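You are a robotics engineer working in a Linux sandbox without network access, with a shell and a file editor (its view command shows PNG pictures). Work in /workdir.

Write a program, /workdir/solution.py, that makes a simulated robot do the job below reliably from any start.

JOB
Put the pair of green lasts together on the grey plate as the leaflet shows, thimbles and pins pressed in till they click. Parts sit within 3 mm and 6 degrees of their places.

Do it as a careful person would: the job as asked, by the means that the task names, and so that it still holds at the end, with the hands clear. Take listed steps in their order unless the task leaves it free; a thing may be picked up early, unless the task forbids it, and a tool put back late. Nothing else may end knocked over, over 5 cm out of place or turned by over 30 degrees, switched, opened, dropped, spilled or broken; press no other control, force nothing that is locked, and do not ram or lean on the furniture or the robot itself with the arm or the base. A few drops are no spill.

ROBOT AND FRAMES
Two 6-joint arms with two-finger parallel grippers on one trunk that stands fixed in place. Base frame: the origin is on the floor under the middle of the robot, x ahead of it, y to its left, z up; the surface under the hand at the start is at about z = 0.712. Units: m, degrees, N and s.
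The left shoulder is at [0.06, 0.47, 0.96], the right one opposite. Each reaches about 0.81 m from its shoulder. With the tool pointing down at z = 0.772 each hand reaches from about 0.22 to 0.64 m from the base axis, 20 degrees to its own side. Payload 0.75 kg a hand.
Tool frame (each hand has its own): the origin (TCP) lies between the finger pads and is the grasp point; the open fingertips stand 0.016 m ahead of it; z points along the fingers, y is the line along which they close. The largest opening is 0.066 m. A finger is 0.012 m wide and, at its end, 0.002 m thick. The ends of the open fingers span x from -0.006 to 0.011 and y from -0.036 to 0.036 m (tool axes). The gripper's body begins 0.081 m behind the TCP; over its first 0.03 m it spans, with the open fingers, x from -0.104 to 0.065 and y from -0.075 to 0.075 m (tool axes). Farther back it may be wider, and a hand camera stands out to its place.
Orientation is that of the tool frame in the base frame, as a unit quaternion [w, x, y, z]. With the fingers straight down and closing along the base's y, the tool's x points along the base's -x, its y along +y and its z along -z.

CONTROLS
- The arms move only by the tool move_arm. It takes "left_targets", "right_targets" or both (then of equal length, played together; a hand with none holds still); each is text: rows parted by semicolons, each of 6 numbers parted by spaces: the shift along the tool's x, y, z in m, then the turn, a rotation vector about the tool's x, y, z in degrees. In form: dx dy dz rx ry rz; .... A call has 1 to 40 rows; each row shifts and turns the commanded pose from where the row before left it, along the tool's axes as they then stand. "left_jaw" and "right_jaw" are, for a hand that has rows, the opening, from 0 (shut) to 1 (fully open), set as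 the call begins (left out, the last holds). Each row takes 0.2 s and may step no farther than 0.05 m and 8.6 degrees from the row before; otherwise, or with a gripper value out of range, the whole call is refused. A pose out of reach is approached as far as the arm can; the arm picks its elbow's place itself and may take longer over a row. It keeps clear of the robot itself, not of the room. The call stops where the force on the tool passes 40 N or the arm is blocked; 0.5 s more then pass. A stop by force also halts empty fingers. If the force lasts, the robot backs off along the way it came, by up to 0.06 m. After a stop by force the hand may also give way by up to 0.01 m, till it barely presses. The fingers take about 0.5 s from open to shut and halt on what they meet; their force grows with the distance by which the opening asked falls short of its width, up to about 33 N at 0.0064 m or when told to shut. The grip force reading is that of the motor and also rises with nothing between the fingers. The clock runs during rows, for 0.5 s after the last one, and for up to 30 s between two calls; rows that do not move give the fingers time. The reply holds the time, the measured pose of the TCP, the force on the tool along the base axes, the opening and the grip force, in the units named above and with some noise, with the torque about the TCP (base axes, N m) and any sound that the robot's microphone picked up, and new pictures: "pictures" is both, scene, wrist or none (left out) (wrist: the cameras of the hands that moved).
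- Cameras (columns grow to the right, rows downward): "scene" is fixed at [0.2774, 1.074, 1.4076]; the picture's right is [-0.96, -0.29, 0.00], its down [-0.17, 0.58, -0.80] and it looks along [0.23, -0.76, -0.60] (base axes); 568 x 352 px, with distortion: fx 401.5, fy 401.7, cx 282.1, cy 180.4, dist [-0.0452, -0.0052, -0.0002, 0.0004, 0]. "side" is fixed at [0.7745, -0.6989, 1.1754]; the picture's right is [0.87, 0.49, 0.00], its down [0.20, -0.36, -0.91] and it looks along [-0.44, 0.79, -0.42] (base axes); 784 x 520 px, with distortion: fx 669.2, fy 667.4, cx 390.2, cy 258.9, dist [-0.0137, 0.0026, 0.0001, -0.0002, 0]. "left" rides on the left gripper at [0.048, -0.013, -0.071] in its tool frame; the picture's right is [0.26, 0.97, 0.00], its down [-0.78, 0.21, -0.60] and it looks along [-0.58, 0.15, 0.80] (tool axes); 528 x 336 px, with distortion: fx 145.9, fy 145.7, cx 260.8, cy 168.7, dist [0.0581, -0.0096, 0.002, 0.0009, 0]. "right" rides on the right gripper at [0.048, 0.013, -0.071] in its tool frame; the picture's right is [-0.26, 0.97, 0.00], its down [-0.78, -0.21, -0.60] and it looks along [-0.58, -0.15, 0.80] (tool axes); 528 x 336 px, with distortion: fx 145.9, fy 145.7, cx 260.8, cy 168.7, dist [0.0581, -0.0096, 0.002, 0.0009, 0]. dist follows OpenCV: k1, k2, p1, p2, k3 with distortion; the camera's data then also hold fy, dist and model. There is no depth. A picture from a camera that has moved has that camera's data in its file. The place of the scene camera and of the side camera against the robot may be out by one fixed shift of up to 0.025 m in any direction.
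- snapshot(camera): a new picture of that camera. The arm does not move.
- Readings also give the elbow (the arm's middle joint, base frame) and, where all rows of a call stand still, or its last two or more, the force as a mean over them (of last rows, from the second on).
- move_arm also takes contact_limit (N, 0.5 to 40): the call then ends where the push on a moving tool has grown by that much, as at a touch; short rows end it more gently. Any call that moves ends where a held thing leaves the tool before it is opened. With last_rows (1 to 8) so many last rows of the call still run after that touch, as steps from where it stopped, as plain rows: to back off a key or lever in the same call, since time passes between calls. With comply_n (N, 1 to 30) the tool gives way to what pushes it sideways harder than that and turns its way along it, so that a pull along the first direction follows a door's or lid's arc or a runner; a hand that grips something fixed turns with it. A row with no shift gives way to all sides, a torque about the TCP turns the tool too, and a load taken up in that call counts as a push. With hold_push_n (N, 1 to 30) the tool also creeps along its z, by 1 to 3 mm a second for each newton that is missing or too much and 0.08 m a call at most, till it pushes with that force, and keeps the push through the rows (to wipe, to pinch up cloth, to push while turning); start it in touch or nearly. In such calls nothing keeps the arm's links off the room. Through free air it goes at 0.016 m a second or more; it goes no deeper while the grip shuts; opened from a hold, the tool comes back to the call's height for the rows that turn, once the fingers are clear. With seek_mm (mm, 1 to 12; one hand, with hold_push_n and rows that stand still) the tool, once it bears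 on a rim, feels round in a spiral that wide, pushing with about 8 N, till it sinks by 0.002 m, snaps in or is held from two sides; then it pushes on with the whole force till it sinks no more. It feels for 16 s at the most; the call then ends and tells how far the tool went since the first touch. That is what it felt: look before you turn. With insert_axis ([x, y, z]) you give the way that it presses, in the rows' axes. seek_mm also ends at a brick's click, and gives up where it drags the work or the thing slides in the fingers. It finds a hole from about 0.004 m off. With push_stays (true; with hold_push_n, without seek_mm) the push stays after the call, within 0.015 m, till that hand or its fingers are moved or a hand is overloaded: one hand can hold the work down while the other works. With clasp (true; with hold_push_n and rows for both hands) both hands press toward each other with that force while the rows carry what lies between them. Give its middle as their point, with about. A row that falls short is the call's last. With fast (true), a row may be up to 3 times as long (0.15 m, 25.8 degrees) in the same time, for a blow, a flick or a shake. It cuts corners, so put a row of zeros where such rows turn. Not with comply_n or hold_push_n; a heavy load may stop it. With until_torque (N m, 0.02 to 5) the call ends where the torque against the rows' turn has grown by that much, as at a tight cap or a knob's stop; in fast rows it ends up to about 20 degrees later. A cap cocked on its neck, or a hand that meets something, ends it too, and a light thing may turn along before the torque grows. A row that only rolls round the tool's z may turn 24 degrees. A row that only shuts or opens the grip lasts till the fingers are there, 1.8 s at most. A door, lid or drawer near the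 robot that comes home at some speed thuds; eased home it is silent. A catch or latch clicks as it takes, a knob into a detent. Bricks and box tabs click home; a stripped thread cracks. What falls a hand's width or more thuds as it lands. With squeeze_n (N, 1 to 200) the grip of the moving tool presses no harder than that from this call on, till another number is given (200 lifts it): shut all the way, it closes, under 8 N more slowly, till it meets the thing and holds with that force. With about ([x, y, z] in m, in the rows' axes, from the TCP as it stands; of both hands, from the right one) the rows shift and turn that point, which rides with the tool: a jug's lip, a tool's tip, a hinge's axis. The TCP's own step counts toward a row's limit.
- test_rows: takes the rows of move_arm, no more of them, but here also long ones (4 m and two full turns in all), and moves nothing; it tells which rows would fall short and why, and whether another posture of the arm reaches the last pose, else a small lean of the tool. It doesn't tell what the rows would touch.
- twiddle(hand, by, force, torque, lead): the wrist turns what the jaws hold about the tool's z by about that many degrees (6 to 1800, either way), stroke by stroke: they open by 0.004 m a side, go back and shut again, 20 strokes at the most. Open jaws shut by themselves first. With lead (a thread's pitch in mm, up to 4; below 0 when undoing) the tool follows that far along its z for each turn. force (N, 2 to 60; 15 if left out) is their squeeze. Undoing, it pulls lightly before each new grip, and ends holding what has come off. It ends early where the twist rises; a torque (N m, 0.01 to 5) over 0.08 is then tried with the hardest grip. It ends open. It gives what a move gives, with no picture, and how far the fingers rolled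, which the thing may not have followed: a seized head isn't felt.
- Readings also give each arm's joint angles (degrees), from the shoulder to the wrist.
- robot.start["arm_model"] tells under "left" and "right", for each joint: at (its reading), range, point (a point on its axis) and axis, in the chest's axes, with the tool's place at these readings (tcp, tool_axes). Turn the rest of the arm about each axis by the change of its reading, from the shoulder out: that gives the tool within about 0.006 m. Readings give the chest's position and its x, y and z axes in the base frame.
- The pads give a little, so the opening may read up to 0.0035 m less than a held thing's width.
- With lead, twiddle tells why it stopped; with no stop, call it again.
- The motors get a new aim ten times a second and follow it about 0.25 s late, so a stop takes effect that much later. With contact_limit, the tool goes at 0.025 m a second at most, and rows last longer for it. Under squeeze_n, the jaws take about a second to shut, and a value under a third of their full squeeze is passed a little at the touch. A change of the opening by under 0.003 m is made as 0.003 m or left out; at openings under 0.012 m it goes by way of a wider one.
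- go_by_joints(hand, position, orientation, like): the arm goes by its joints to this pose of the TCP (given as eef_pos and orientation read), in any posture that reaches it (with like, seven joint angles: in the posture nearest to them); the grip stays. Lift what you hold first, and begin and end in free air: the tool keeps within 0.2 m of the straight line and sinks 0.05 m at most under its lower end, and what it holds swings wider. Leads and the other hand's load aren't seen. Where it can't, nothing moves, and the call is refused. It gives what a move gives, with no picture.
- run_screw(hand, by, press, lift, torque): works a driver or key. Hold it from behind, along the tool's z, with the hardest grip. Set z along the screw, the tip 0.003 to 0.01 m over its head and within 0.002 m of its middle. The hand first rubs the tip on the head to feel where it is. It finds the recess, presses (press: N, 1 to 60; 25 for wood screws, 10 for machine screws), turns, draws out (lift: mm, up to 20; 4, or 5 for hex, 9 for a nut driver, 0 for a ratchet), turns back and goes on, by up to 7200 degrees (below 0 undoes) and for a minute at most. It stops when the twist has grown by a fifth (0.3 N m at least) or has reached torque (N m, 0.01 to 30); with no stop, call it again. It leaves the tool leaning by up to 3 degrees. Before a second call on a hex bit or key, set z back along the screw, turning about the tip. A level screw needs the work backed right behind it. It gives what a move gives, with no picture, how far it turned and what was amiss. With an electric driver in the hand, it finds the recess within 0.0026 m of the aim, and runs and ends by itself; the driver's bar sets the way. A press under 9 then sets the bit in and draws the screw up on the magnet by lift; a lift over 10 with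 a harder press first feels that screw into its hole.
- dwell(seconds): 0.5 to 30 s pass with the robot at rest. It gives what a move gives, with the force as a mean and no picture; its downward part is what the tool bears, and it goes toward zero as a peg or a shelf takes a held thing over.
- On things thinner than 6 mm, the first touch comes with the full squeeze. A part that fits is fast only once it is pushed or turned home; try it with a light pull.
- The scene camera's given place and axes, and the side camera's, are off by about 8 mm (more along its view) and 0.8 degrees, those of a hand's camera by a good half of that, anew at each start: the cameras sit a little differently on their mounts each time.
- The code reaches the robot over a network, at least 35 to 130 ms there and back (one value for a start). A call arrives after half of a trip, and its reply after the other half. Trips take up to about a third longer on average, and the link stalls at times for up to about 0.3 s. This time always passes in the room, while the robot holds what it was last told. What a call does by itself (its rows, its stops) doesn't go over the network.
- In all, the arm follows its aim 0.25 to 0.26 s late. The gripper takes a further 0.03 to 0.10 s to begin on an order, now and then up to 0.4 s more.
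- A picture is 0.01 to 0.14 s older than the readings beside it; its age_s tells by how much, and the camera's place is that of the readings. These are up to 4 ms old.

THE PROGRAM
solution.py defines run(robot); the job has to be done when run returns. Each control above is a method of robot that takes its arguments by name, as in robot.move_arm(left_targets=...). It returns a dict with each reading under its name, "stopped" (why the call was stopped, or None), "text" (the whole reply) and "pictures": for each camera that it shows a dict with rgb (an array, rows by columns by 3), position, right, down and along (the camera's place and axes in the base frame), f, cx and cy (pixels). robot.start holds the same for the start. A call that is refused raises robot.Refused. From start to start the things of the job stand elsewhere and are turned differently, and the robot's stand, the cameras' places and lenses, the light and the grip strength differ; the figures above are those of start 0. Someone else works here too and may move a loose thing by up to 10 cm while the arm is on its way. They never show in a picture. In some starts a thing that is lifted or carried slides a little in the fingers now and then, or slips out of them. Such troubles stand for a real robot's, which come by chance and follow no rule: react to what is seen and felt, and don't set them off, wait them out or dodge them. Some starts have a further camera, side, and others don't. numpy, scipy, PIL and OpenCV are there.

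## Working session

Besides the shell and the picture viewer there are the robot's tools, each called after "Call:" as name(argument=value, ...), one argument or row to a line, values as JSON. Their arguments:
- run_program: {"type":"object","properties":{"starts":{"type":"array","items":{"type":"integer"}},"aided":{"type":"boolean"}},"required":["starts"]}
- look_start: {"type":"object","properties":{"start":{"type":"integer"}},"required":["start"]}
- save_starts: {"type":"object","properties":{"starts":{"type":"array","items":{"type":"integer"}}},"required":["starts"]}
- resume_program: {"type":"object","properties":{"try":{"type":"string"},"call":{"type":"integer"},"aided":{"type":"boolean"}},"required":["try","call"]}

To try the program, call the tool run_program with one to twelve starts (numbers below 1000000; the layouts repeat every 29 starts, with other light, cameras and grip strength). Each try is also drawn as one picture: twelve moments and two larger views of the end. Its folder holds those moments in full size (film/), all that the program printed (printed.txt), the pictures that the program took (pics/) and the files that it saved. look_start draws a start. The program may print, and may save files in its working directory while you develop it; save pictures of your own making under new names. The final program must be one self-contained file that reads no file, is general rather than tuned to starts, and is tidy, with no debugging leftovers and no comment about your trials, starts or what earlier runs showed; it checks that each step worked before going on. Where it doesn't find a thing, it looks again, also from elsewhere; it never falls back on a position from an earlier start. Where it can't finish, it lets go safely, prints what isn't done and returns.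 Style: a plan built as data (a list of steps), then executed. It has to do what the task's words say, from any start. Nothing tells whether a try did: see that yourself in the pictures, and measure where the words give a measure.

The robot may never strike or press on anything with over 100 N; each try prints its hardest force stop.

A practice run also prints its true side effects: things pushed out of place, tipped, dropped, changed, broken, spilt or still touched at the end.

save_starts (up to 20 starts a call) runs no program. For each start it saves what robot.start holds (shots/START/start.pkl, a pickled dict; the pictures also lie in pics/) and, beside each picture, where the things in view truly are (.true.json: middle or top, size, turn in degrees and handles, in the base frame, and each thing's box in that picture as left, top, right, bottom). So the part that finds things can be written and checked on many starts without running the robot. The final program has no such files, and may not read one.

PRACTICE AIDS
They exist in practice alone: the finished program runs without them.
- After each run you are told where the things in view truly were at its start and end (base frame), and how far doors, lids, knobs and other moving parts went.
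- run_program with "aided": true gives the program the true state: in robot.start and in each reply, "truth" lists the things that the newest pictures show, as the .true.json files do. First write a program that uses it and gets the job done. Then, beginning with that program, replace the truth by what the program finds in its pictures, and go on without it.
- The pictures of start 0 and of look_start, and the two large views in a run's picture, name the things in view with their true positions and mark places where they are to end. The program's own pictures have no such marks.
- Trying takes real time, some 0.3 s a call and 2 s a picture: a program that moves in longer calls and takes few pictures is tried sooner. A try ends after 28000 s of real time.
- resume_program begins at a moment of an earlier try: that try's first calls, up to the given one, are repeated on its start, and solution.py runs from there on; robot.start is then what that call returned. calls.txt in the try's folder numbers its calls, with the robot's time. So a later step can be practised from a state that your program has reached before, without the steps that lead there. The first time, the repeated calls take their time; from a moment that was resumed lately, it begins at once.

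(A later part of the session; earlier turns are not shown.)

View /workdir/tmp/heels_048.png

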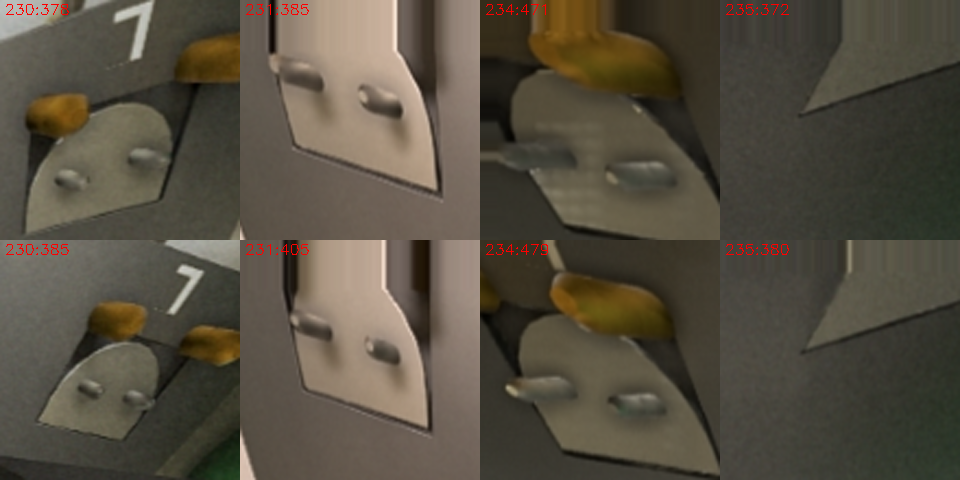

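Call:
run_program(
  starts=[236,237,238,239,240,241,242,243,244,245,246,247],
)

```text
start 236: the program ran to its end; ended at 1673 s after 913 calls; force stops 0; side effects: none; picture: runs/049_start236/film.png
truly, at the start (base frame, m): heel plate middle [0.37, 0.257, 0.718], turned -9.0 degrees; left last body middle [0.301, 0.176, 0.744], turned 4.0 degrees; left instep block middle [0.295, 0.276, 0.727], turned 18.0 degrees; heel plate middle [0.265, -0.109, 0.718], turned 165.0 degrees; right last body middle [0.389, -0.143, 0.743], turned -1.0 degrees; right instep block middle [0.424, -0.38, 0.727], turned -14.0 degrees; pair tie middle [0.415, 0.331, 0.734], turned 0.0 degrees; steel thimble middle [0.251, -0.21, 0.719], turned 169.0 degrees; brass pin middle [0.332, -0.275, 0.745], turned -90.0 degrees; steel thimble middle [0.35, -0.219, 0.719], turned 159.0 degrees; brass pin middle [0.376, -0.275, 0.745], turned -90.0 degrees; tie rest middle [0.415, 0.331, 0.723], turned 0.0 degrees; right shoe last middle [0.585, 0.181, 0.749], turned 3.0 degrees; right shoe last middle [0.307, 0.403, 0.748], turned -2.0 degrees; right lasted sandal middle [0.307, 0.401, 0.747], turned -2.0 degrees; heel strap middle [0.256, 0.404, 0.765], turned to 0.0 degrees (shut 0.0, open 150.0)
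truly, at the end (base frame, m): heel plate middle [0.303, 0.062, 0.728], turned 1.0 degrees; left last body middle [0.354, 0.061, 0.756], turned 0.0 degrees; left instep block middle [0.363, 0.062, 0.771], turned 1.0 degrees; heel plate middle [0.303, -0.024, 0.728], turned -1.0 degrees; right last body middle [0.353, -0.023, 0.756], turned 0.0 degrees; right instep block middle [0.362, -0.025, 0.771], turned 0.0 degrees; pair tie middle [0.313, 0.018, 0.788], turned -90.0 degrees; steel thimble middle [0.313, 0.062, 0.774], turned -47.0 degrees; brass pin middle [0.344, 0.062, 0.772], turned 166.0 degrees; brass pin middle [0.344, -0.024, 0.772], turned 73.0 degrees; heel strap middle [0.256, 0.404, 0.765], turned to 0.0 degrees (shut 0.0, open 150.0); right shoe last middle [0.307, 0.403, 0.748], turned -2.0 degrees; heel strap middle [0.256, 0.485, 0.765], turned to 0.0 degrees (shut 0.0, open 150.0); right lasted sandal middle [0.307, 0.401, 0.747], turned -2.0 degrees; left shoe last middle [0.307, 0.484, 0.748], turned 0.0 degrees; pin rack middle [0.356, -0.274, 0.723], turned -89.0 degrees
truly, parts that move: heel strap turns from 0 (shut) to 150 (open) degrees: 0 at the start, 0 to 0 on the way, 0 at the end; heel strap turns from 0 (shut) to 150 (open) degrees: 0 at the start, 0 to 0 on the way, 0 at the end; heel strap turns from 0 (shut) to 150 (open) degrees: 0 at the start, 0 to 0 on the way, 0 at the end
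Both lasts are put together and tied.

start 237: the program ran to its end; ended at 1532 s after 814 calls; force stops 0; side effects: none; picture: runs/049_start237/film.png
truly, at the start (base frame, m): heel plate middle [0.291, 0.067, 0.718], turned 39.0 degrees; left last body middle [0.421, 0.077, 0.744], turned 4.0 degrees; left instep block middle [0.443, 0.159, 0.727], turned 4.0 degrees; heel plate middle [0.461, -0.327, 0.718], turned -94.0 degrees; right last body middle [0.404, -0.231, 0.744], turned 0.0 degrees; right instep block middle [0.289, -0.302, 0.727], turned -91.0 degrees; pair tie middle [0.377, 0.226, 0.734], turned 6.0 degrees; steel thimble middle [0.395, -0.524, 0.719], turned -152.0 degrees; brass pin middle [0.389, -0.41, 0.745], turned -85.0 degrees; steel thimble middle [0.383, -0.313, 0.719], turned 172.0 degrees; brass pin middle [0.433, -0.406, 0.745], turned -85.0 degrees; pairing plate middle [0.404, -0.08, 0.727], turned -90.0 degrees; tie rest middle [0.377, 0.226, 0.723], turned 6.0 degrees; pin rack middle [0.411, -0.408, 0.723], turned -85.0 degrees; heel strap middle [0.306, 0.304, 0.765], turned to 0.0 degrees (shut 0.0, open 150.0); right shoe last middle [0.357, 0.303, 0.748], turned -2.0 degrees
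truly, at the end (base frame, m): heel plate middle [0.354, -0.037, 0.728], turned -2.0 degrees; left last body middle [0.404, -0.038, 0.756], turned -1.0 degrees; left instep block middle [0.413, -0.036, 0.771], turned -1.0 degrees; heel plate middle [0.353, -0.123, 0.728], turned 0.0 degrees; right last body middle [0.403, -0.122, 0.756], turned 0.0 degrees; right instep block middle [0.413, -0.123, 0.771], turned 0.0 degrees; pair tie middle [0.363, -0.08, 0.788], turned 90.0 degrees; steel thimble middle [0.363, -0.123, 0.774], turned -20.0 degrees; brass pin middle [0.394, -0.123, 0.772], turned -118.0 degrees; steel thimble middle [0.363, -0.037, 0.774], turned -159.0 degrees; brass pin middle [0.394, -0.037, 0.772], turned 101.0 degrees; heel strap middle [0.306, 0.385, 0.765], turned to 0.0 degrees (shut 0.0, open 150.0); heel strap middle [0.306, 0.304, 0.765], turned to 0.0 degrees (shut 0.0, open 150.0); heel strap middle [0.299, 0.491, 0.765], turned to 0.0 degrees (shut 0.0, open 150.0); left shoe last middle [0.357, 0.384, 0.748], turned 0.0 degrees; right shoe last middle [0.357, 0.303, 0.748], turned -2.0 degrees
truly, parts that move: heel strap turns from 0 (shut) to 150 (open) degrees: 0 at the start, 0 to 0 on the way, 0 at the end; heel strap turns from 0 (shut) to 150 (open) degrees: 0 at the start, 0 to 0 on the way, 0 at the end; heel strap turns from 0 (shut) to 150 (open) degrees: 0 at the start, 0 to 0 on the way, 0 at the end; heel strap turns from 0 (shut) to 150 (open) degrees: 0 at the start, 0 to 0 on the way, 0 at the end; heel strap turns from 0 (shut) to 150 (open) degrees: 0 at the start, 0 to 0 on the way, 0 at the end
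Both lasts are put together and tied.

start 238: the program ran to its end; ended at 2056 s after 1084 calls; force stops 0; side effects: none; picture: runs/049_start238/film.png
truly, at the start (base frame, m): heel plate middle [0.46, 0.195, 0.718], turned -2.0 degrees; left last body middle [0.431, 0.125, 0.744], turned -2.0 degrees; left instep block middle [0.31, 0.182, 0.727], turned -77.0 degrees; heel plate middle [0.439, -0.409, 0.718], turned 120.0 degrees; right last body middle [0.367, -0.178, 0.744], turned 6.0 degrees; right instep block middle [0.365, -0.256, 0.727], turned 2.0 degrees; pair tie middle [0.366, 0.262, 0.734], turned 11.0 degrees; steel thimble middle [0.287, -0.4, 0.719], turned -95.0 degrees; brass pin middle [0.379, -0.329, 0.745], turned -89.0 degrees; steel thimble middle [0.316, -0.436, 0.719], turned 98.0 degrees; brass pin middle [0.423, -0.328, 0.745], turned -89.0 degrees; pin rack middle [0.401, -0.329, 0.723], turned -89.0 degrees; tie rest middle [0.366, 0.262, 0.723], turned 11.0 degrees; heel strap middle [0.306, 0.354, 0.765], turned to 0.0 degrees (shut 0.0, open 150.0); right insole middle [0.63, -0.28, 0.72], turned 0.0 degrees; pairing plate middle [0.404, -0.03, 0.727], turned -90.0 degrees
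truly, at the end (base frame, m): heel plate middle [0.353, 0.012, 0.728], turned 0.0 degrees; left last body middle [0.404, 0.012, 0.756], turned 1.0 degrees; left instep block middle [0.413, 0.013, 0.771], turned 1.0 degrees; heel plate middle [0.354, -0.074, 0.728], turned 0.0 degrees; right last body middle [0.404, -0.074, 0.755], turned -1.0 degrees; right instep block middle [0.413, -0.075, 0.771], turned 0.0 degrees; pair tie middle [0.363, -0.032, 0.788], turned 91.0 degrees; steel thimble middle [0.363, 0.012, 0.774], turned -23.0 degrees; brass pin middle [0.395, -0.074, 0.772], turned 173.0 degrees; steel thimble middle [0.364, -0.074, 0.774], turned -56.0 degrees; brass pin middle [0.394, 0.013, 0.772], turned 165.0 degrees; heel strap middle [0.306, 0.354, 0.765], turned to 0.0 degrees (shut 0.0, open 150.0); heel strap middle [0.306, 0.435, 0.765], turned to 0.0 degrees (shut 0.0, open 150.0); right shoe last middle [0.357, 0.353, 0.748], turned -2.0 degrees; left shoe last middle [0.357, 0.434, 0.748], turned 0.0 degrees; right lasted sandal middle [0.357, 0.351, 0.747], turned -2.0 degrees
truly, parts that move: heel strap turns from 0 (shut) to 150 (open) degrees: 0 at the start, 0 to 0 on the way, 0 at the end; heel strap turns from 0 (shut) to 150 (open) degrees: 0 at the start, 0 to 0 on the way, 0 at the end; heel strap turns from 0 (shut) to 150 (open) degrees: 0 at the start, 0 to 0 on the way, 0 at the end
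Both lasts are put together and tied.

start 239: the program ran to its end; ended at 2213 s after 1131 calls; force stops 0; side effects: none; picture: runs/049_start239/film.png
truly, at the start (base frame, m): heel plate middle [0.519, 0.287, 0.718], turned -144.0 degrees; left last body middle [0.444, 0.164, 0.744], turned -3.0 degrees; left instep block middle [0.419, 0.246, 0.727], turned 15.0 degrees; heel plate middle [0.54, -0.213, 0.718], turned -47.0 degrees; right last body middle [0.464, -0.124, 0.743], turned -174.0 degrees; right instep block middle [0.507, -0.316, 0.727], turned -80.0 degrees; pair tie middle [0.421, 0.312, 0.734], turned -6.0 degrees; steel thimble middle [0.343, -0.169, 0.719], turned 157.0 degrees; brass pin middle [0.389, -0.241, 0.745], turned -88.0 degrees; steel thimble middle [0.443, -0.337, 0.719], turned 127.0 degrees; brass pin middle [0.433, -0.24, 0.745], turned -88.0 degrees; pin rack middle [0.411, -0.24, 0.723], turned -88.0 degrees; heel strap middle [0.356, 0.404, 0.765], turned to 0.0 degrees (shut 0.0, open 150.0); tie rest middle [0.421, 0.312, 0.723], turned -6.0 degrees; pairing plate middle [0.454, 0.02, 0.727], turned -90.0 degrees; right shoe last middle [0.407, 0.403, 0.748], turned -2.0 degrees
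truly, at the end (base frame, m): heel plate middle [0.404, 0.062, 0.728], turned 0.0 degrees; left last body middle [0.455, 0.061, 0.755], turned 0.0 degrees; left instep block middle [0.464, 0.061, 0.771], turned 1.0 degrees; right last body middle [0.453, -0.024, 0.755], turned -1.0 degrees; right instep block middle [0.462, -0.026, 0.771], turned -1.0 degrees; pair tie middle [0.414, 0.018, 0.788], turned -91.0 degrees; steel thimble middle [0.414, 0.062, 0.774], turned -67.0 degrees; brass pin middle [0.444, -0.025, 0.772], turned 60.0 degrees; steel thimble middle [0.413, -0.024, 0.774], turned -149.0 degrees; brass pin middle [0.445, 0.062, 0.772], turned -178.0 degrees; heel strap middle [0.356, 0.404, 0.765], turned to 0.0 degrees (shut 0.0, open 150.0); heel strap middle [0.356, 0.485, 0.765], turned to 0.0 degrees (shut 0.0, open 150.0); right shoe last middle [0.407, 0.403, 0.748], turned -2.0 degrees; left shoe last middle [0.407, 0.484, 0.748], turned 0.0 degrees; right lasted sandal middle [0.407, 0.401, 0.747], turned -2.0 degrees; tie rest middle [0.421, 0.312, 0.723], turned -6.0 degrees
truly, parts that move: heel strap turns from 0 (shut) to 150 (open) degrees: 0 at the start, 0 to 0 on the way, 0 at the end; heel strap turns from 0 (shut) to 150 (open) degrees: 0 at the start, 0 to 0 on the way, 0 at the end; heel strap turns from 0 (shut) to 150 (open) degrees: 0 at the start, 0 to 0 on the way, 0 at the end
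To fit the left heel plate: the left heel plate is not where it was
To fit the left heel plate: the fingers have missed the left heel plate
Both lasts are put together and tied.

start 240: the program ran to its end; ended at 1647 s after 901 calls; force stops 0; side effects: none; picture: runs/049_start240/film.png
truly, at the start (base frame, m): heel plate middle [0.389, 0.295, 0.718], turned 147.0 degrees; left last body middle [0.41, 0.216, 0.744], turned -2.0 degrees; left instep block middle [0.291, 0.231, 0.727], turned 99.0 degrees; heel plate middle [0.314, -0.336, 0.718], turned 55.0 degrees; right last body middle [0.38, -0.106, 0.743], turned 9.0 degrees; right instep block middle [0.453, -0.29, 0.727], turned -149.0 degrees; pair tie middle [0.403, 0.364, 0.734], turned 2.0 degrees; steel thimble middle [0.337, -0.269, 0.719], turned -113.0 degrees; brass pin middle [0.412, -0.212, 0.745], turned -88.0 degrees; steel thimble middle [0.27, -0.175, 0.719], turned 85.0 degrees; brass pin middle [0.456, -0.21, 0.745], turned -88.0 degrees; pin rack middle [0.434, -0.211, 0.723], turned -88.0 degrees; pairing plate middle [0.404, 0.07, 0.727], turned -90.0 degrees; tie rest middle [0.403, 0.364, 0.723], turned 2.0 degrees; heel strap middle [0.306, 0.454, 0.765], turned to 0.0 degrees (shut 0.0, open 150.0); right shoe last middle [0.357, 0.453, 0.748], turned -2.0 degrees
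truly, at the end (base frame, m): heel plate middle [0.353, 0.112, 0.728], turned 0.0 degrees; left last body middle [0.403, 0.111, 0.756], turned 0.0 degrees; left instep block middle [0.412, 0.113, 0.771], turned -1.0 degrees; heel plate middle [0.353, 0.026, 0.728], turned 1.0 degrees; right last body middle [0.404, 0.027, 0.756], turned 0.0 degrees; right instep block middle [0.413, 0.025, 0.771], turned 0.0 degrees; pair tie middle [0.363, 0.068, 0.788], turned -89.0 degrees; steel thimble middle [0.363, 0.026, 0.774], turned -74.0 degrees; brass pin middle [0.394, 0.026, 0.772], turned 177.0 degrees; steel thimble middle [0.363, 0.112, 0.774], turned -80.0 degrees; brass pin middle [0.394, 0.112, 0.772], turned -137.0 degrees; heel strap middle [0.306, 0.454, 0.765], turned to 0.0 degrees (shut 0.0, open 150.0); right shoe last middle [0.357, 0.453, 0.748], turned -2.0 degrees; heel strap middle [0.306, 0.535, 0.765], turned to 0.0 degrees (shut 0.0, open 150.0); right lasted sandal middle [0.357, 0.451, 0.747], turned -2.0 degrees; tie rest middle [0.403, 0.364, 0.723], turned 2.0 degrees
truly, parts that move: heel strap turns from 0 (shut) to 150 (open) degrees: 0 at the start, 0 to 0 on the way, 0 at the end; heel strap turns from 0 (shut) to 150 (open) degrees: 0 at the start, 0 to 0 on the way, 0 at the end; heel strap turns from 0 (shut) to 150 (open) degrees: 0 at the start, 0 to 0 on the way, 0 at the end
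Both lasts are put together and tied.

start 241: the program ran to its end; ended at 1673 s after 934 calls; force stops 0; side effects: none; picture: runs/049_start241/film.png
truly, at the start (base frame, m): heel plate middle [0.523, 0.237, 0.718], turned 35.0 degrees; left last body middle [0.438, 0.162, 0.744], turned 2.0 degrees; left instep block middle [0.378, 0.25, 0.727], turned 1.0 degrees; heel plate middle [0.54, -0.189, 0.718], turned -20.0 degrees; right last body middle [0.415, -0.127, 0.744], turned 0.0 degrees; right instep block middle [0.555, -0.376, 0.727], turned 97.0 degrees; pair tie middle [0.468, 0.314, 0.734], turned 5.0 degrees; steel thimble middle [0.39, -0.193, 0.719], turned 172.0 degrees; brass pin middle [0.411, -0.29, 0.745], turned -88.0 degrees; steel thimble middle [0.455, -0.412, 0.719], turned -173.0 degrees; brass pin middle [0.455, -0.288, 0.745], turned -88.0 degrees; pin rack middle [0.433, -0.289, 0.723], turned -88.0 degrees; heel strap middle [0.356, 0.404, 0.765], turned to 0.0 degrees (shut 0.0, open 150.0); tie rest middle [0.468, 0.314, 0.723], turned 5.0 degrees; pairing plate middle [0.454, 0.02, 0.727], turned -90.0 degrees; right shoe last middle [0.407, 0.403, 0.748], turned -2.0 degrees
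truly, at the end (base frame, m): heel plate middle [0.403, 0.063, 0.728], turned -1.0 degrees; left last body middle [0.453, 0.061, 0.756], turned -2.0 degrees; left instep block middle [0.463, 0.062, 0.771], turned -2.0 degrees; heel plate middle [0.404, -0.023, 0.728], turned -1.0 degrees; right last body middle [0.454, -0.023, 0.756], turned -1.0 degrees; right instep block middle [0.463, -0.024, 0.771], turned -2.0 degrees; pair tie middle [0.414, 0.02, 0.788], turned 91.0 degrees; brass pin middle [0.445, -0.024, 0.772], turned 64.0 degrees; steel thimble middle [0.414, -0.023, 0.774], turned 163.0 degrees; brass pin middle [0.444, 0.062, 0.772], turned 30.0 degrees; heel strap middle [0.356, 0.404, 0.765], turned to 0.0 degrees (shut 0.0, open 150.0); heel strap middle [0.356, 0.485, 0.765], turned to 0.0 degrees (shut 0.0, open 150.0); right shoe last middle [0.407, 0.403, 0.748], turned -2.0 degrees; right lasted sandal middle [0.407, 0.401, 0.747], turned -2.0 degrees; left shoe last middle [0.407, 0.484, 0.748], turned 0.0 degrees; pin rack middle [0.434, -0.288, 0.723], turned -88.0 degrees
truly, parts that move: heel strap turns from 0 (shut) to 150 (open) degrees: 0 at the start, 0 to 0 on the way, 0 at the end; heel strap turns from 0 (shut) to 150 (open) degrees: 0 at the start, 0 to 0 on the way, 0 at the end; heel strap turns from 0 (shut) to 150 (open) degrees: 0 at the start, 0 to 0 on the way, 0 at the end; heel strap turns from 0 (shut) to 150 (open) degrees: 0 at the start, 0 to 0 on the way, 0 at the end
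To fit the right block: the right arm was stopped: stopped in row 11 (right hand): the held thing left the tool; the commanded pose is now the measured one
Both lasts are put together and tied.

start 242: the program ran to its end; ended at 1555 s after 809 calls; force stops 0; side effects: none; picture: runs/049_start242/film.png
truly, at the start (base frame, m): heel plate middle [0.446, 0.21, 0.718], turned -65.0 degrees; left last body middle [0.436, 0.125, 0.744], turned 11.0 degrees; left instep block middle [0.345, 0.233, 0.727], turned 11.0 degrees; heel plate middle [0.311, -0.164, 0.718], turned -70.0 degrees; right last body middle [0.433, -0.226, 0.744], turned 19.0 degrees; right instep block middle [0.337, -0.403, 0.727], turned 48.0 degrees; pair tie middle [0.47, 0.269, 0.734], turned 0.0 degrees; steel thimble middle [0.307, -0.25, 0.719], turned 118.0 degrees; brass pin middle [0.382, -0.325, 0.745], turned -90.0 degrees; steel thimble middle [0.408, -0.405, 0.719], turned -141.0 degrees; brass pin middle [0.426, -0.325, 0.745], turned -90.0 degrees; tie rest middle [0.47, 0.269, 0.723], turned 0.0 degrees; heel strap middle [0.306, 0.354, 0.765], turned to 0.0 degrees (shut 0.0, open 150.0); pairing plate middle [0.404, -0.03, 0.727], turned -90.0 degrees; right shoe last middle [0.357, 0.353, 0.748], turned -2.0 degrees; right lasted sandal middle [0.357, 0.351, 0.747], turned -2.0 degrees
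truly, at the end (base frame, m): heel plate middle [0.353, 0.012, 0.728], turned 0.0 degrees; left last body middle [0.403, 0.01, 0.755], turned -2.0 degrees; left instep block middle [0.412, 0.01, 0.771], turned -2.0 degrees; heel plate middle [0.353, -0.074, 0.728], turned -1.0 degrees; right last body middle [0.403, -0.073, 0.756], turned -1.0 degrees; right instep block middle [0.412, -0.074, 0.771], turned -1.0 degrees; pair tie middle [0.363, -0.031, 0.788], turned -90.0 degrees; steel thimble middle [0.363, 0.012, 0.774], turned -106.0 degrees; brass pin middle [0.394, 0.011, 0.772], turned 179.0 degrees; brass pin middle [0.393, -0.074, 0.772], turned 159.0 degrees; heel strap middle [0.306, 0.354, 0.765], turned to 0.0 degrees (shut 0.0, open 150.0); heel strap middle [0.306, 0.435, 0.765], turned to 0.0 degrees (shut 0.0, open 150.0); right shoe last middle [0.357, 0.353, 0.748], turned -2.0 degrees; left shoe last middle [0.357, 0.434, 0.748], turned 0.0 degrees; right lasted sandal middle [0.357, 0.351, 0.747], turned -2.0 degrees; heel strap middle [0.299, 0.541, 0.765], turned to 0.0 degrees (shut 0.0, open 150.0)
truly, parts that move: heel strap turns from 0 (shut) to 150 (open) degrees: 0 at the start, 0 to 0 on the way, 0 at the end; heel strap turns from 0 (shut) to 150 (open) degrees: 0 at the start, 0 to 0 on the way, 0 at the end; heel strap turns from 0 (shut) to 150 (open) degrees: 0 at the start, 0 to 0 on the way, 0 at the end; heel strap turns from 0 (shut) to 150 (open) degrees: 0 at the start, 0 to 0 on the way, 0 at the end
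Both lasts are put together and tied.

start 243: the program ran to its end; ended at 1807 s after 959 calls; force stops 0; side effects: none; picture: runs/049_start243/film.png
truly, at the start (base frame, m): heel plate middle [0.452, 0.287, 0.718], turned -169.0 degrees; left last body middle [0.365, 0.175, 0.744], turned 2.0 degrees; left instep block middle [0.384, 0.25, 0.727], turned 2.0 degrees; heel plate middle [0.438, -0.22, 0.718], turned -11.0 degrees; right last body middle [0.3, -0.161, 0.743], turned 16.0 degrees; right instep block middle [0.329, -0.351, 0.727], turned 138.0 degrees; pair tie middle [0.278, 0.302, 0.734], turned -1.0 degrees; steel thimble middle [0.425, -0.125, 0.719], turned -114.0 degrees; brass pin middle [0.332, -0.275, 0.745], turned -90.0 degrees; steel thimble middle [0.244, -0.26, 0.719], turned 155.0 degrees; brass pin middle [0.376, -0.275, 0.745], turned -90.0 degrees; pairing plate middle [0.354, 0.02, 0.727], turned -90.0 degrees; pin rack middle [0.354, -0.275, 0.723], turned -90.0 degrees; tie rest middle [0.278, 0.302, 0.723], turned -1.0 degrees; heel strap middle [0.256, 0.404, 0.765], turned to 0.0 degrees (shut 0.0, open 150.0); right shoe last middle [0.585, 0.181, 0.749], turned 3.0 degrees
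truly, at the end (base frame, m): heel plate middle [0.303, 0.063, 0.728], turned -1.0 degrees; left last body middle [0.353, 0.064, 0.755], turned 1.0 degrees; left instep block middle [0.362, 0.064, 0.771], turned 2.0 degrees; heel plate middle [0.303, -0.024, 0.728], turned -1.0 degrees; right last body middle [0.353, -0.023, 0.756], turned -1.0 degrees; right instep block middle [0.362, -0.025, 0.771], turned -1.0 degrees; pair tie middle [0.313, 0.02, 0.788], turned 90.0 degrees; steel thimble middle [0.313, 0.063, 0.774], turned -65.0 degrees; brass pin middle [0.343, -0.024, 0.772], turned 165.0 degrees; steel thimble middle [0.312, -0.024, 0.774], turned -7.0 degrees; brass pin middle [0.344, 0.064, 0.772], turned 167.0 degrees; heel strap middle [0.256, 0.404, 0.765], turned to 0.0 degrees (shut 0.0, open 150.0); right shoe last middle [0.307, 0.403, 0.748], turned -2.0 degrees; heel strap middle [0.256, 0.485, 0.765], turned to 0.0 degrees (shut 0.0, open 150.0); right lasted sandal middle [0.307, 0.401, 0.747], turned -2.0 degrees; tie rest middle [0.278, 0.302, 0.723], turned -1.0 degrees
truly, parts that move: heel strap turns from 0 (shut) to 150 (open) degrees: 0 at the start, 0 to 0 on the way, 0 at the end; heel strap turns from 0 (shut) to 150 (open) degrees: 0 at the start, 0 to 0 on the way, 0 at the end; heel strap turns from 0 (shut) to 150 (open) degrees: 0 at the start, 0 to 0 on the way, 0 at the end; heel strap turns from 0 (shut) to 150 (open) degrees: 0 at the start, 0 to 0 on the way, 0 at the end
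Both lasts are put together and tied.

start 244: the program ran to its end; ended at 1978 s after 1040 calls; force stops 0; side effects: none; picture: runs/049_start244/film.png
truly, at the start (base frame, m): heel plate middle [0.451, 0.31, 0.718], turned 93.0 degrees; left last body middle [0.414, 0.22, 0.744], turned -12.0 degrees; left instep block middle [0.287, 0.326, 0.727], turned -108.0 degrees; heel plate middle [0.504, -0.194, 0.718], turned 10.0 degrees; right last body middle [0.402, -0.074, 0.744], turned -3.0 degrees; right instep block middle [0.421, -0.174, 0.727], turned 14.0 degrees; pair tie middle [0.448, 0.368, 0.734], turned 4.0 degrees; steel thimble middle [0.39, -0.334, 0.719], turned -92.0 degrees; brass pin middle [0.347, -0.242, 0.745], turned -89.0 degrees; steel thimble middle [0.319, -0.332, 0.719], turned 119.0 degrees; brass pin middle [0.391, -0.241, 0.745], turned -89.0 degrees; pin rack middle [0.369, -0.242, 0.723], turned -89.0 degrees; tie rest middle [0.448, 0.368, 0.723], turned 4.0 degrees; pairing plate middle [0.404, 0.07, 0.727], turned -90.0 degrees; right shoe last middle [0.636, 0.231, 0.749], turned 3.0 degrees; heel strap middle [0.306, 0.454, 0.765], turned to 0.0 degrees (shut 0.0, open 150.0)
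truly, at the end (base frame, m): heel plate middle [0.353, 0.113, 0.728], turned 0.0 degrees; left last body middle [0.403, 0.112, 0.756], turned 1.0 degrees; left instep block middle [0.413, 0.113, 0.771], turned 2.0 degrees; heel plate middle [0.353, 0.027, 0.728], turned 1.0 degrees; right last body middle [0.403, 0.028, 0.756], turned 1.0 degrees; right instep block middle [0.412, 0.026, 0.771], turned 1.0 degrees; pair tie middle [0.363, 0.069, 0.788], turned -90.0 degrees; steel thimble middle [0.363, 0.026, 0.774], turned -106.0 degrees; brass pin middle [0.394, 0.027, 0.773], turned 165.0 degrees; steel thimble middle [0.363, 0.112, 0.774], turned -75.0 degrees; brass pin middle [0.394, 0.113, 0.772], turned 58.0 degrees; heel strap middle [0.306, 0.454, 0.765], turned to 0.0 degrees (shut 0.0, open 150.0); right shoe last middle [0.357, 0.453, 0.748], turned -2.0 degrees; heel strap middle [0.306, 0.535, 0.765], turned to 0.0 degrees (shut 0.0, open 150.0); right lasted sandal middle [0.357, 0.451, 0.747], turned -2.0 degrees; pin rack middle [0.369, -0.242, 0.723], turned -89.0 degrees
truly, parts that move: heel strap turns from 0 (shut) to 150 (open) degrees: 0 at the start, 0 to 0 on the way, 0 at the end; heel strap turns from 0 (shut) to 150 (open) degrees: 0 at the start, 0 to 0 on the way, 0 at the end; heel strap turns from 0 (shut) to 150 (open) degrees: 0 at the start, 0 to 0 on the way, 0 at the end
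Both lasts are put together and tied.

start 245: the program ran to its end; ended at 1592 s after 895 calls; force stops 0; side effects: none; picture: runs/049_start245/film.png
truly, at the start (base frame, m): heel plate middle [0.32, 0.078, 0.718], turned -76.0 degrees; left last body middle [0.459, 0.128, 0.744], turned 3.0 degrees; left instep block middle [0.434, 0.204, 0.727], turned 5.0 degrees; heel plate middle [0.417, -0.243, 0.718], turned 56.0 degrees; right last body middle [0.469, -0.167, 0.744], turned 1.0 degrees; right instep block middle [0.496, -0.452, 0.727], turned -26.0 degrees; pair tie middle [0.48, 0.273, 0.734], turned 7.0 degrees; steel thimble middle [0.346, -0.191, 0.719], turned 106.0 degrees; brass pin middle [0.423, -0.322, 0.745], turned -92.0 degrees; steel thimble middle [0.344, -0.258, 0.719], turned -147.0 degrees; brass pin middle [0.467, -0.324, 0.745], turned -92.0 degrees; pin rack middle [0.445, -0.323, 0.723], turned -92.0 degrees; pairing plate middle [0.454, -0.03, 0.727], turned -90.0 degrees; heel strap middle [0.356, 0.354, 0.765], turned to 0.0 degrees (shut 0.0, open 150.0); tie rest middle [0.48, 0.273, 0.723], turned 7.0 degrees; right shoe last middle [0.407, 0.353, 0.748], turned -2.0 degrees
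truly, at the end (base frame, m): heel plate middle [0.403, 0.013, 0.728], turned -1.0 degrees; left last body middle [0.453, 0.011, 0.756], turned -1.0 degrees; left instep block middle [0.463, 0.012, 0.771], turned -1.0 degrees; heel plate middle [0.403, -0.074, 0.728], turned -1.0 degrees; right last body middle [0.453, -0.073, 0.756], turned -1.0 degrees; right instep block middle [0.462, -0.074, 0.771], turned -2.0 degrees; pair tie middle [0.413, -0.031, 0.788], turned 90.0 degrees; steel thimble middle [0.413, 0.013, 0.774], turned -154.0 degrees; brass pin middle [0.444, 0.012, 0.772], turned 60.0 degrees; steel thimble middle [0.412, -0.073, 0.774], turned 146.0 degrees; brass pin middle [0.443, -0.073, 0.772], turned -176.0 degrees; heel strap middle [0.356, 0.354, 0.765], turned to 0.0 degrees (shut 0.0, open 150.0); heel strap middle [0.356, 0.435, 0.765], turned to 0.0 degrees (shut 0.0, open 150.0); right shoe last middle [0.407, 0.353, 0.748], turned -2.0 degrees; left shoe last middle [0.407, 0.434, 0.748], turned 0.0 degrees; heel strap middle [0.349, 0.54, 0.765], turned to 0.0 degrees (shut 0.0, open 150.0)
truly, parts that move: heel strap turns from 0 (shut) to 150 (open) degrees: 0 at the start, 0 to 0 on the way, 0 at the end; heel strap turns from 0 (shut) to 150 (open) degrees: 0 at the start, 0 to 0 on the way, 0 at the end; heel strap turns from 0 (shut) to 150 (open) degrees: 0 at the start, 0 to 0 on the way, 0 at the end; heel strap turns from 0 (shut) to 150 (open) degrees: 0 at the start, 0 to 0 on the way, 0 at the end
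Both lasts are put together and tied.

start 246: the program ran to its end; ended at 843 s after 377 calls; force stops 0; side effects: none; picture: runs/049_start246/film.png
truly, at the start (base frame, m): heel plate middle [0.289, 0.282, 0.718], turned -31.0 degrees; left last body middle [0.413, 0.198, 0.744], turned -8.0 degrees; left instep block middle [0.281, 0.182, 0.727], turned 94.0 degrees; heel plate middle [0.438, -0.411, 0.718], turned 153.0 degrees; right last body middle [0.405, -0.137, 0.744], turned 5.0 degrees; right instep block middle [0.354, -0.212, 0.727], turned 0.0 degrees; pair tie middle [0.388, 0.314, 0.734], turned 11.0 degrees; steel thimble middle [0.419, -0.242, 0.719], turned -120.0 degrees; brass pin middle [0.382, -0.275, 0.745], turned -90.0 degrees; steel thimble middle [0.511, -0.222, 0.719], turned 138.0 degrees; brass pin middle [0.426, -0.275, 0.745], turned -90.0 degrees; tie rest middle [0.388, 0.314, 0.723], turned 11.0 degrees; pairing plate middle [0.404, 0.02, 0.727], turned -90.0 degrees; heel strap middle [0.306, 0.404, 0.765], turned to 0.0 degrees (shut 0.0, open 150.0); right shoe last middle [0.357, 0.403, 0.748], turned -2.0 degrees; right lasted sandal middle [0.357, 0.401, 0.747], turned -2.0 degrees
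truly, at the end (base frame, m): heel plate middle [0.353, 0.063, 0.728], turned 0.0 degrees; left last body middle [0.404, 0.061, 0.756], turned 0.0 degrees; left instep block middle [0.281, 0.182, 0.727], turned 94.0 degrees; heel plate middle [0.354, -0.022, 0.728], turned -1.0 degrees; right last body middle [0.411, -0.2, 0.736], turned -4.0 degrees; right instep block middle [0.323, -0.238, 0.727], turned -7.0 degrees; pair tie middle [0.388, 0.314, 0.734], turned 11.0 degrees; steel thimble middle [0.419, -0.242, 0.719], turned -120.0 degrees; brass pin middle [0.382, -0.276, 0.745], turned -90.0 degrees; steel thimble middle [0.511, -0.222, 0.719], turned 138.0 degrees; brass pin middle [0.426, -0.275, 0.745], turned -90.0 degrees; heel strap middle [0.306, 0.404, 0.765], turned to 0.0 degrees (shut 0.0, open 150.0); heel strap middle [0.306, 0.485, 0.765], turned to 0.0 degrees (shut 0.0, open 150.0); right shoe last middle [0.357, 0.403, 0.748], turned -2.0 degrees; right lasted sandal middle [0.357, 0.401, 0.747], turned -2.0 degrees; left shoe last middle [0.357, 0.484, 0.748], turned 0.0 degrees
truly, parts that move: heel strap turns from 0 (shut) to 150 (open) degrees: 0 at the start, 0 to 0 on the way, 0 at the end; heel strap turns from 0 (shut) to 150 (open) degrees: 0 at the start, 0 to 0 on the way, 0 at the end; heel strap turns from 0 (shut) to 150 (open) degrees: 0 at the start, 0 to 0 on the way, 0 at the end
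To fit the right body: the right arm was stopped: stopped in row 7 (right hand): the held thing left the tool; the commanded pose is now the measured one
To fit the right body: there is no way to move the right body
To fit the right body: there is no way to move the right body
To fit the right body: there is no way to move the right body
To fit the right body: there is no way to move the right body
To fit the right body: there is no way to move the right body
Not done: fit the right body
Not done: fit the left thimble
Not done: press the left thimble
Not done: fit the right thimble
Not done: press the right thimble
Not done: fit the left block
Not done: fit the right block
Not done: fit the left pin
Not done: press the left pin
Not done: fit the right pin
Not done: press the right pin
Not done: fit the tie

start 247: the program ran to its end; ended at 1013 s after 430 calls; force stops 0; side effects: none; picture: runs/049_start247/film.png
truly, at the start (base frame, m): heel plate middle [0.428, 0.351, 0.718], turned 121.0 degrees; left last body middle [0.416, 0.269, 0.744], turned 1.0 degrees; left instep block middle [0.351, 0.349, 0.727], turned 9.0 degrees; heel plate middle [0.273, -0.074, 0.718], turned -51.0 degrees; right last body middle [0.404, -0.031, 0.744], turned 0.0 degrees; right instep block middle [0.406, -0.113, 0.727], turned 14.0 degrees; pair tie middle [0.409, 0.421, 0.734], turned 13.0 degrees; steel thimble middle [0.331, -0.127, 0.719], turned 122.0 degrees; brass pin middle [0.4, -0.188, 0.745], turned -100.0 degrees; steel thimble middle [0.411, -0.278, 0.719], turned -141.0 degrees; brass pin middle [0.443, -0.195, 0.745], turned -100.0 degrees; tie rest middle [0.409, 0.421, 0.723], turned 13.0 degrees; heel strap middle [0.306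, 0.504, 0.765], turned to 0.0 degrees (shut 0.0, open 150.0); right shoe last middle [0.357, 0.503, 0.748], turned -2.0 degrees; right lasted sandal middle [0.357, 0.501, 0.747], turned -2.0 degrees; pairing plate middle [0.404, 0.12, 0.727], turned -90.0 degrees
truly, at the end (base frame, m): heel plate middle [0.353, 0.162, 0.728], turned 3.0 degrees; left last body middle [0.404, 0.161, 0.756], turned 0.0 degrees; left instep block middle [0.351, 0.349, 0.727], turned 9.0 degrees; heel plate middle [0.354, 0.076, 0.728], turned 2.0 degrees; right last body middle [0.404, 0.077, 0.756], turned 0.0 degrees; right instep block middle [0.406, -0.113, 0.727], turned 14.0 degrees; pair tie middle [0.409, 0.421, 0.734], turned 13.0 degrees; steel thimble middle [0.331, -0.127, 0.719], turned 121.0 degrees; brass pin middle [0.4, -0.188, 0.745], turned -100.0 degrees; steel thimble middle [0.411, -0.278, 0.719], turned -141.0 degrees; brass pin middle [0.443, -0.195, 0.745], turned -100.0 degrees; heel strap middle [0.306, 0.504, 0.765], turned to 0.0 degrees (shut 0.0, open 150.0); right shoe last middle [0.357, 0.503, 0.748], turned -2.0 degrees; tie rest middle [0.409, 0.421, 0.723], turned 13.0 degrees; right lasted sandal middle [0.357, 0.501, 0.747], turned -2.0 degrees; heel strap middle [0.306, 0.585, 0.765], turned to 0.0 degrees (shut 0.0, open 150.0)
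truly, parts that move: heel strap turns from 0 (shut) to 150 (open) degrees: 0 at the start, 0 to 0 on the way, 0 at the end; heel strap turns from 0 (shut) to 150 (open) degrees: 0 at the start, 0 to 0 on the way, 0 at the end; heel strap turns from 0 (shut) to 150 (open) degrees: 0 at the start, 0 to 0 on the way, 0 at the end; heel strap turns from 0 (shut) to 150 (open) degrees: 0 at the start, 0 to 0 on the way, 0 at the end
To fit the left thimble: the fingers have missed the left thimble
To fit the left thimble: the fingers have missed the left thimble
To fit the left thimble: the fingers have missed the left thimble
To fit the left thimble: the fingers have missed the left thimble
To fit the left thimble: the fingers have missed the left thimble
Not done: fit the left thimble
Not done: press the left thimble
Not done: fit the right thimble
Not done: press the right thimble
Not done: fit the left block
Not done: fit the right block
Not done: fit the left pin
Not done: press the left pin
Not done: fit the right pin
Not done: press the right pin
Not done: fit the tie
```

```bash
cd /workdir && cat tmp/pp.py && python3 tmp/pp.py 049_start247 ls 330 430
```

```text
import sys,glob,cv2,numpy as np,json
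run=sys.argv[1]; F=sorted((int(f.split('/')[-1].split('_')[0]),f) for f in glob.glob(f'/workdir/runs/{run}/pics/*.png'))
if sys.argv[2]=='ls':
    for n,f in F:
        if int(sys.argv[3])<=n<=int(sys.argv[4]): print(n,f.split('_')[-1][0],np.round(np.array(json.load(open(f[:-3]+'json'))['position'])*1000).astype(int),end='; ')
    print()
else:
    ims=[]
    for n,f in F:
        if str(n) in sys.argv[2:]:
            im=cv2.imread(f)[:230]; cv2.putText(im,f'{n}',(4,14),0,0.5,(0,255,255),1); ims.append(im)
    ims+=[ims[0]*0]*(len(ims)%2); cv2.imwrite('/workdir/tmp/g.png',np.vstack([np.hstack(ims[i:i+2]) for i in range(0,len(ims),2)]))
331 l [375 183 944]; 336 r [ 422 -134  921]; 338 r [382 -64 943]; 342 l [321 -56 867]; 346 l [315 -55 824]; 349 l [317 -52 799]; 353 l [316 -54 795]; 355 l [315 -52 811]; 357 l [313  55 843]; 361 l [316  54 828]; 363 l [315  54 822]; 374 l [314  56 834]; 377 l [296  65 923]; 379 l [380 100 944]; 383 r [ 348 -195  840]; 387 r [ 319 -150  854]; 390 r [ 264 -156  885]; 392 r [ 265 -158  825]; 396 r [ 267 -156  802]; 406 r [ 345 -194  840]; 409 r [ 317 -144  857]; 412 r [ 264 -158  884]; 414 r [ 266 -157  826]; 416 r [ 269 -156  801]; 425 r [ 345 -194  840]; 428 r [ 317 -144  857]; 
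```

View /workdir/runs/049_start247/film.png

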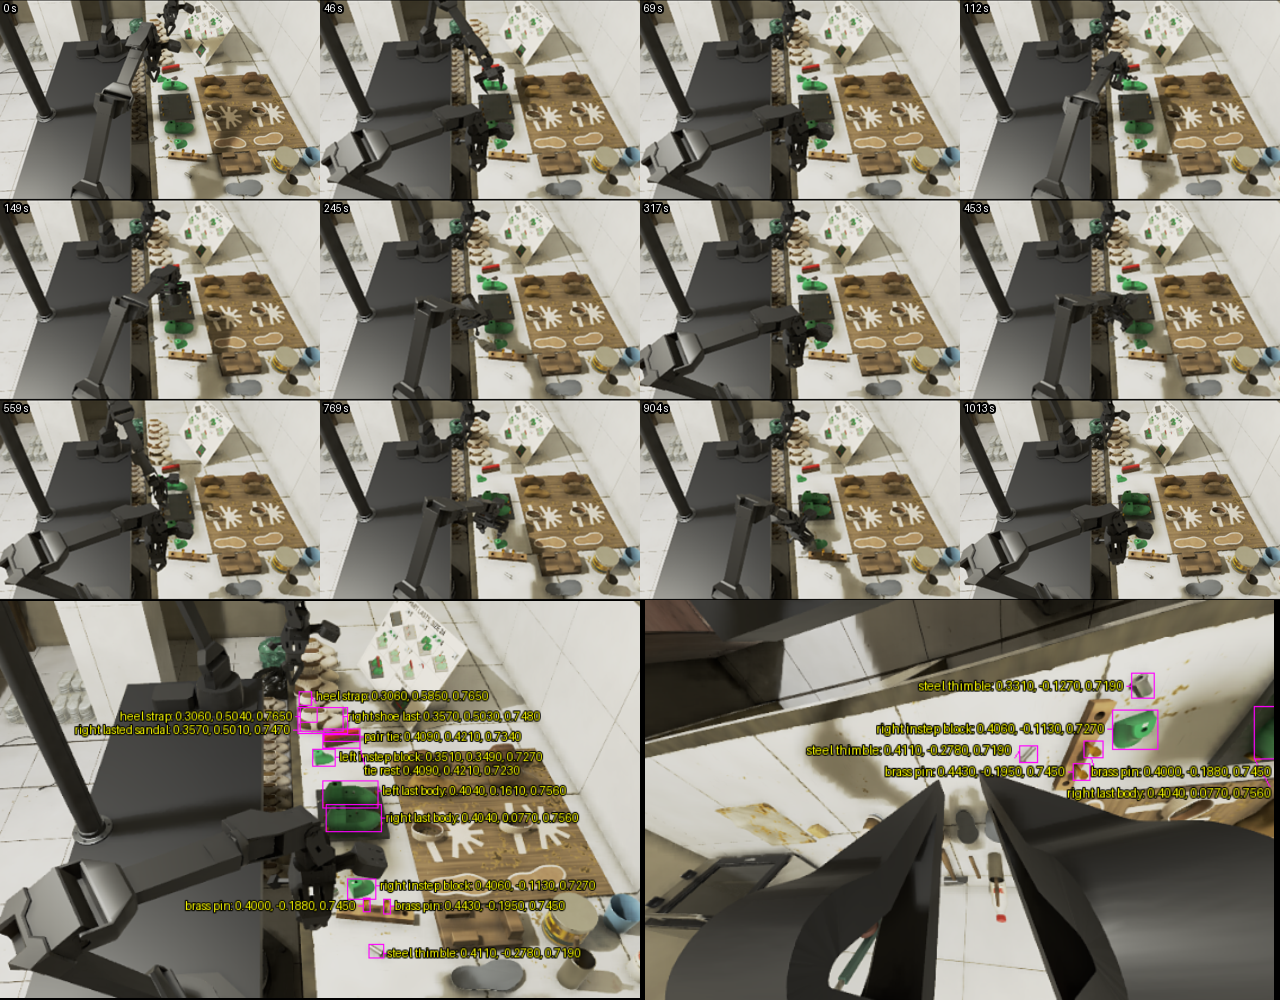

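```bash
cd /workdir && python3 tmp/pp.py 049_start247 ls 429 600 && python3 tmp/pp.py 049_start247 383 387 392 396
```

```text
431 r [ 264 -158  885]; 433 r [ 265 -158  825]; 436 r [ 269 -158  801]; 445 r [ 345 -194  841]; 448 r [ 316 -145  856]; 451 r [ 264 -157  885]; 453 r [ 266 -158  824]; 455 r [ 268 -157  802]; 464 r [ 345 -195  841]; 467 r [ 317 -145  858]; 470 r [ 265 -158  884]; 472 r [ 265 -158  825]; 474 r [ 268 -157  801]; 
```

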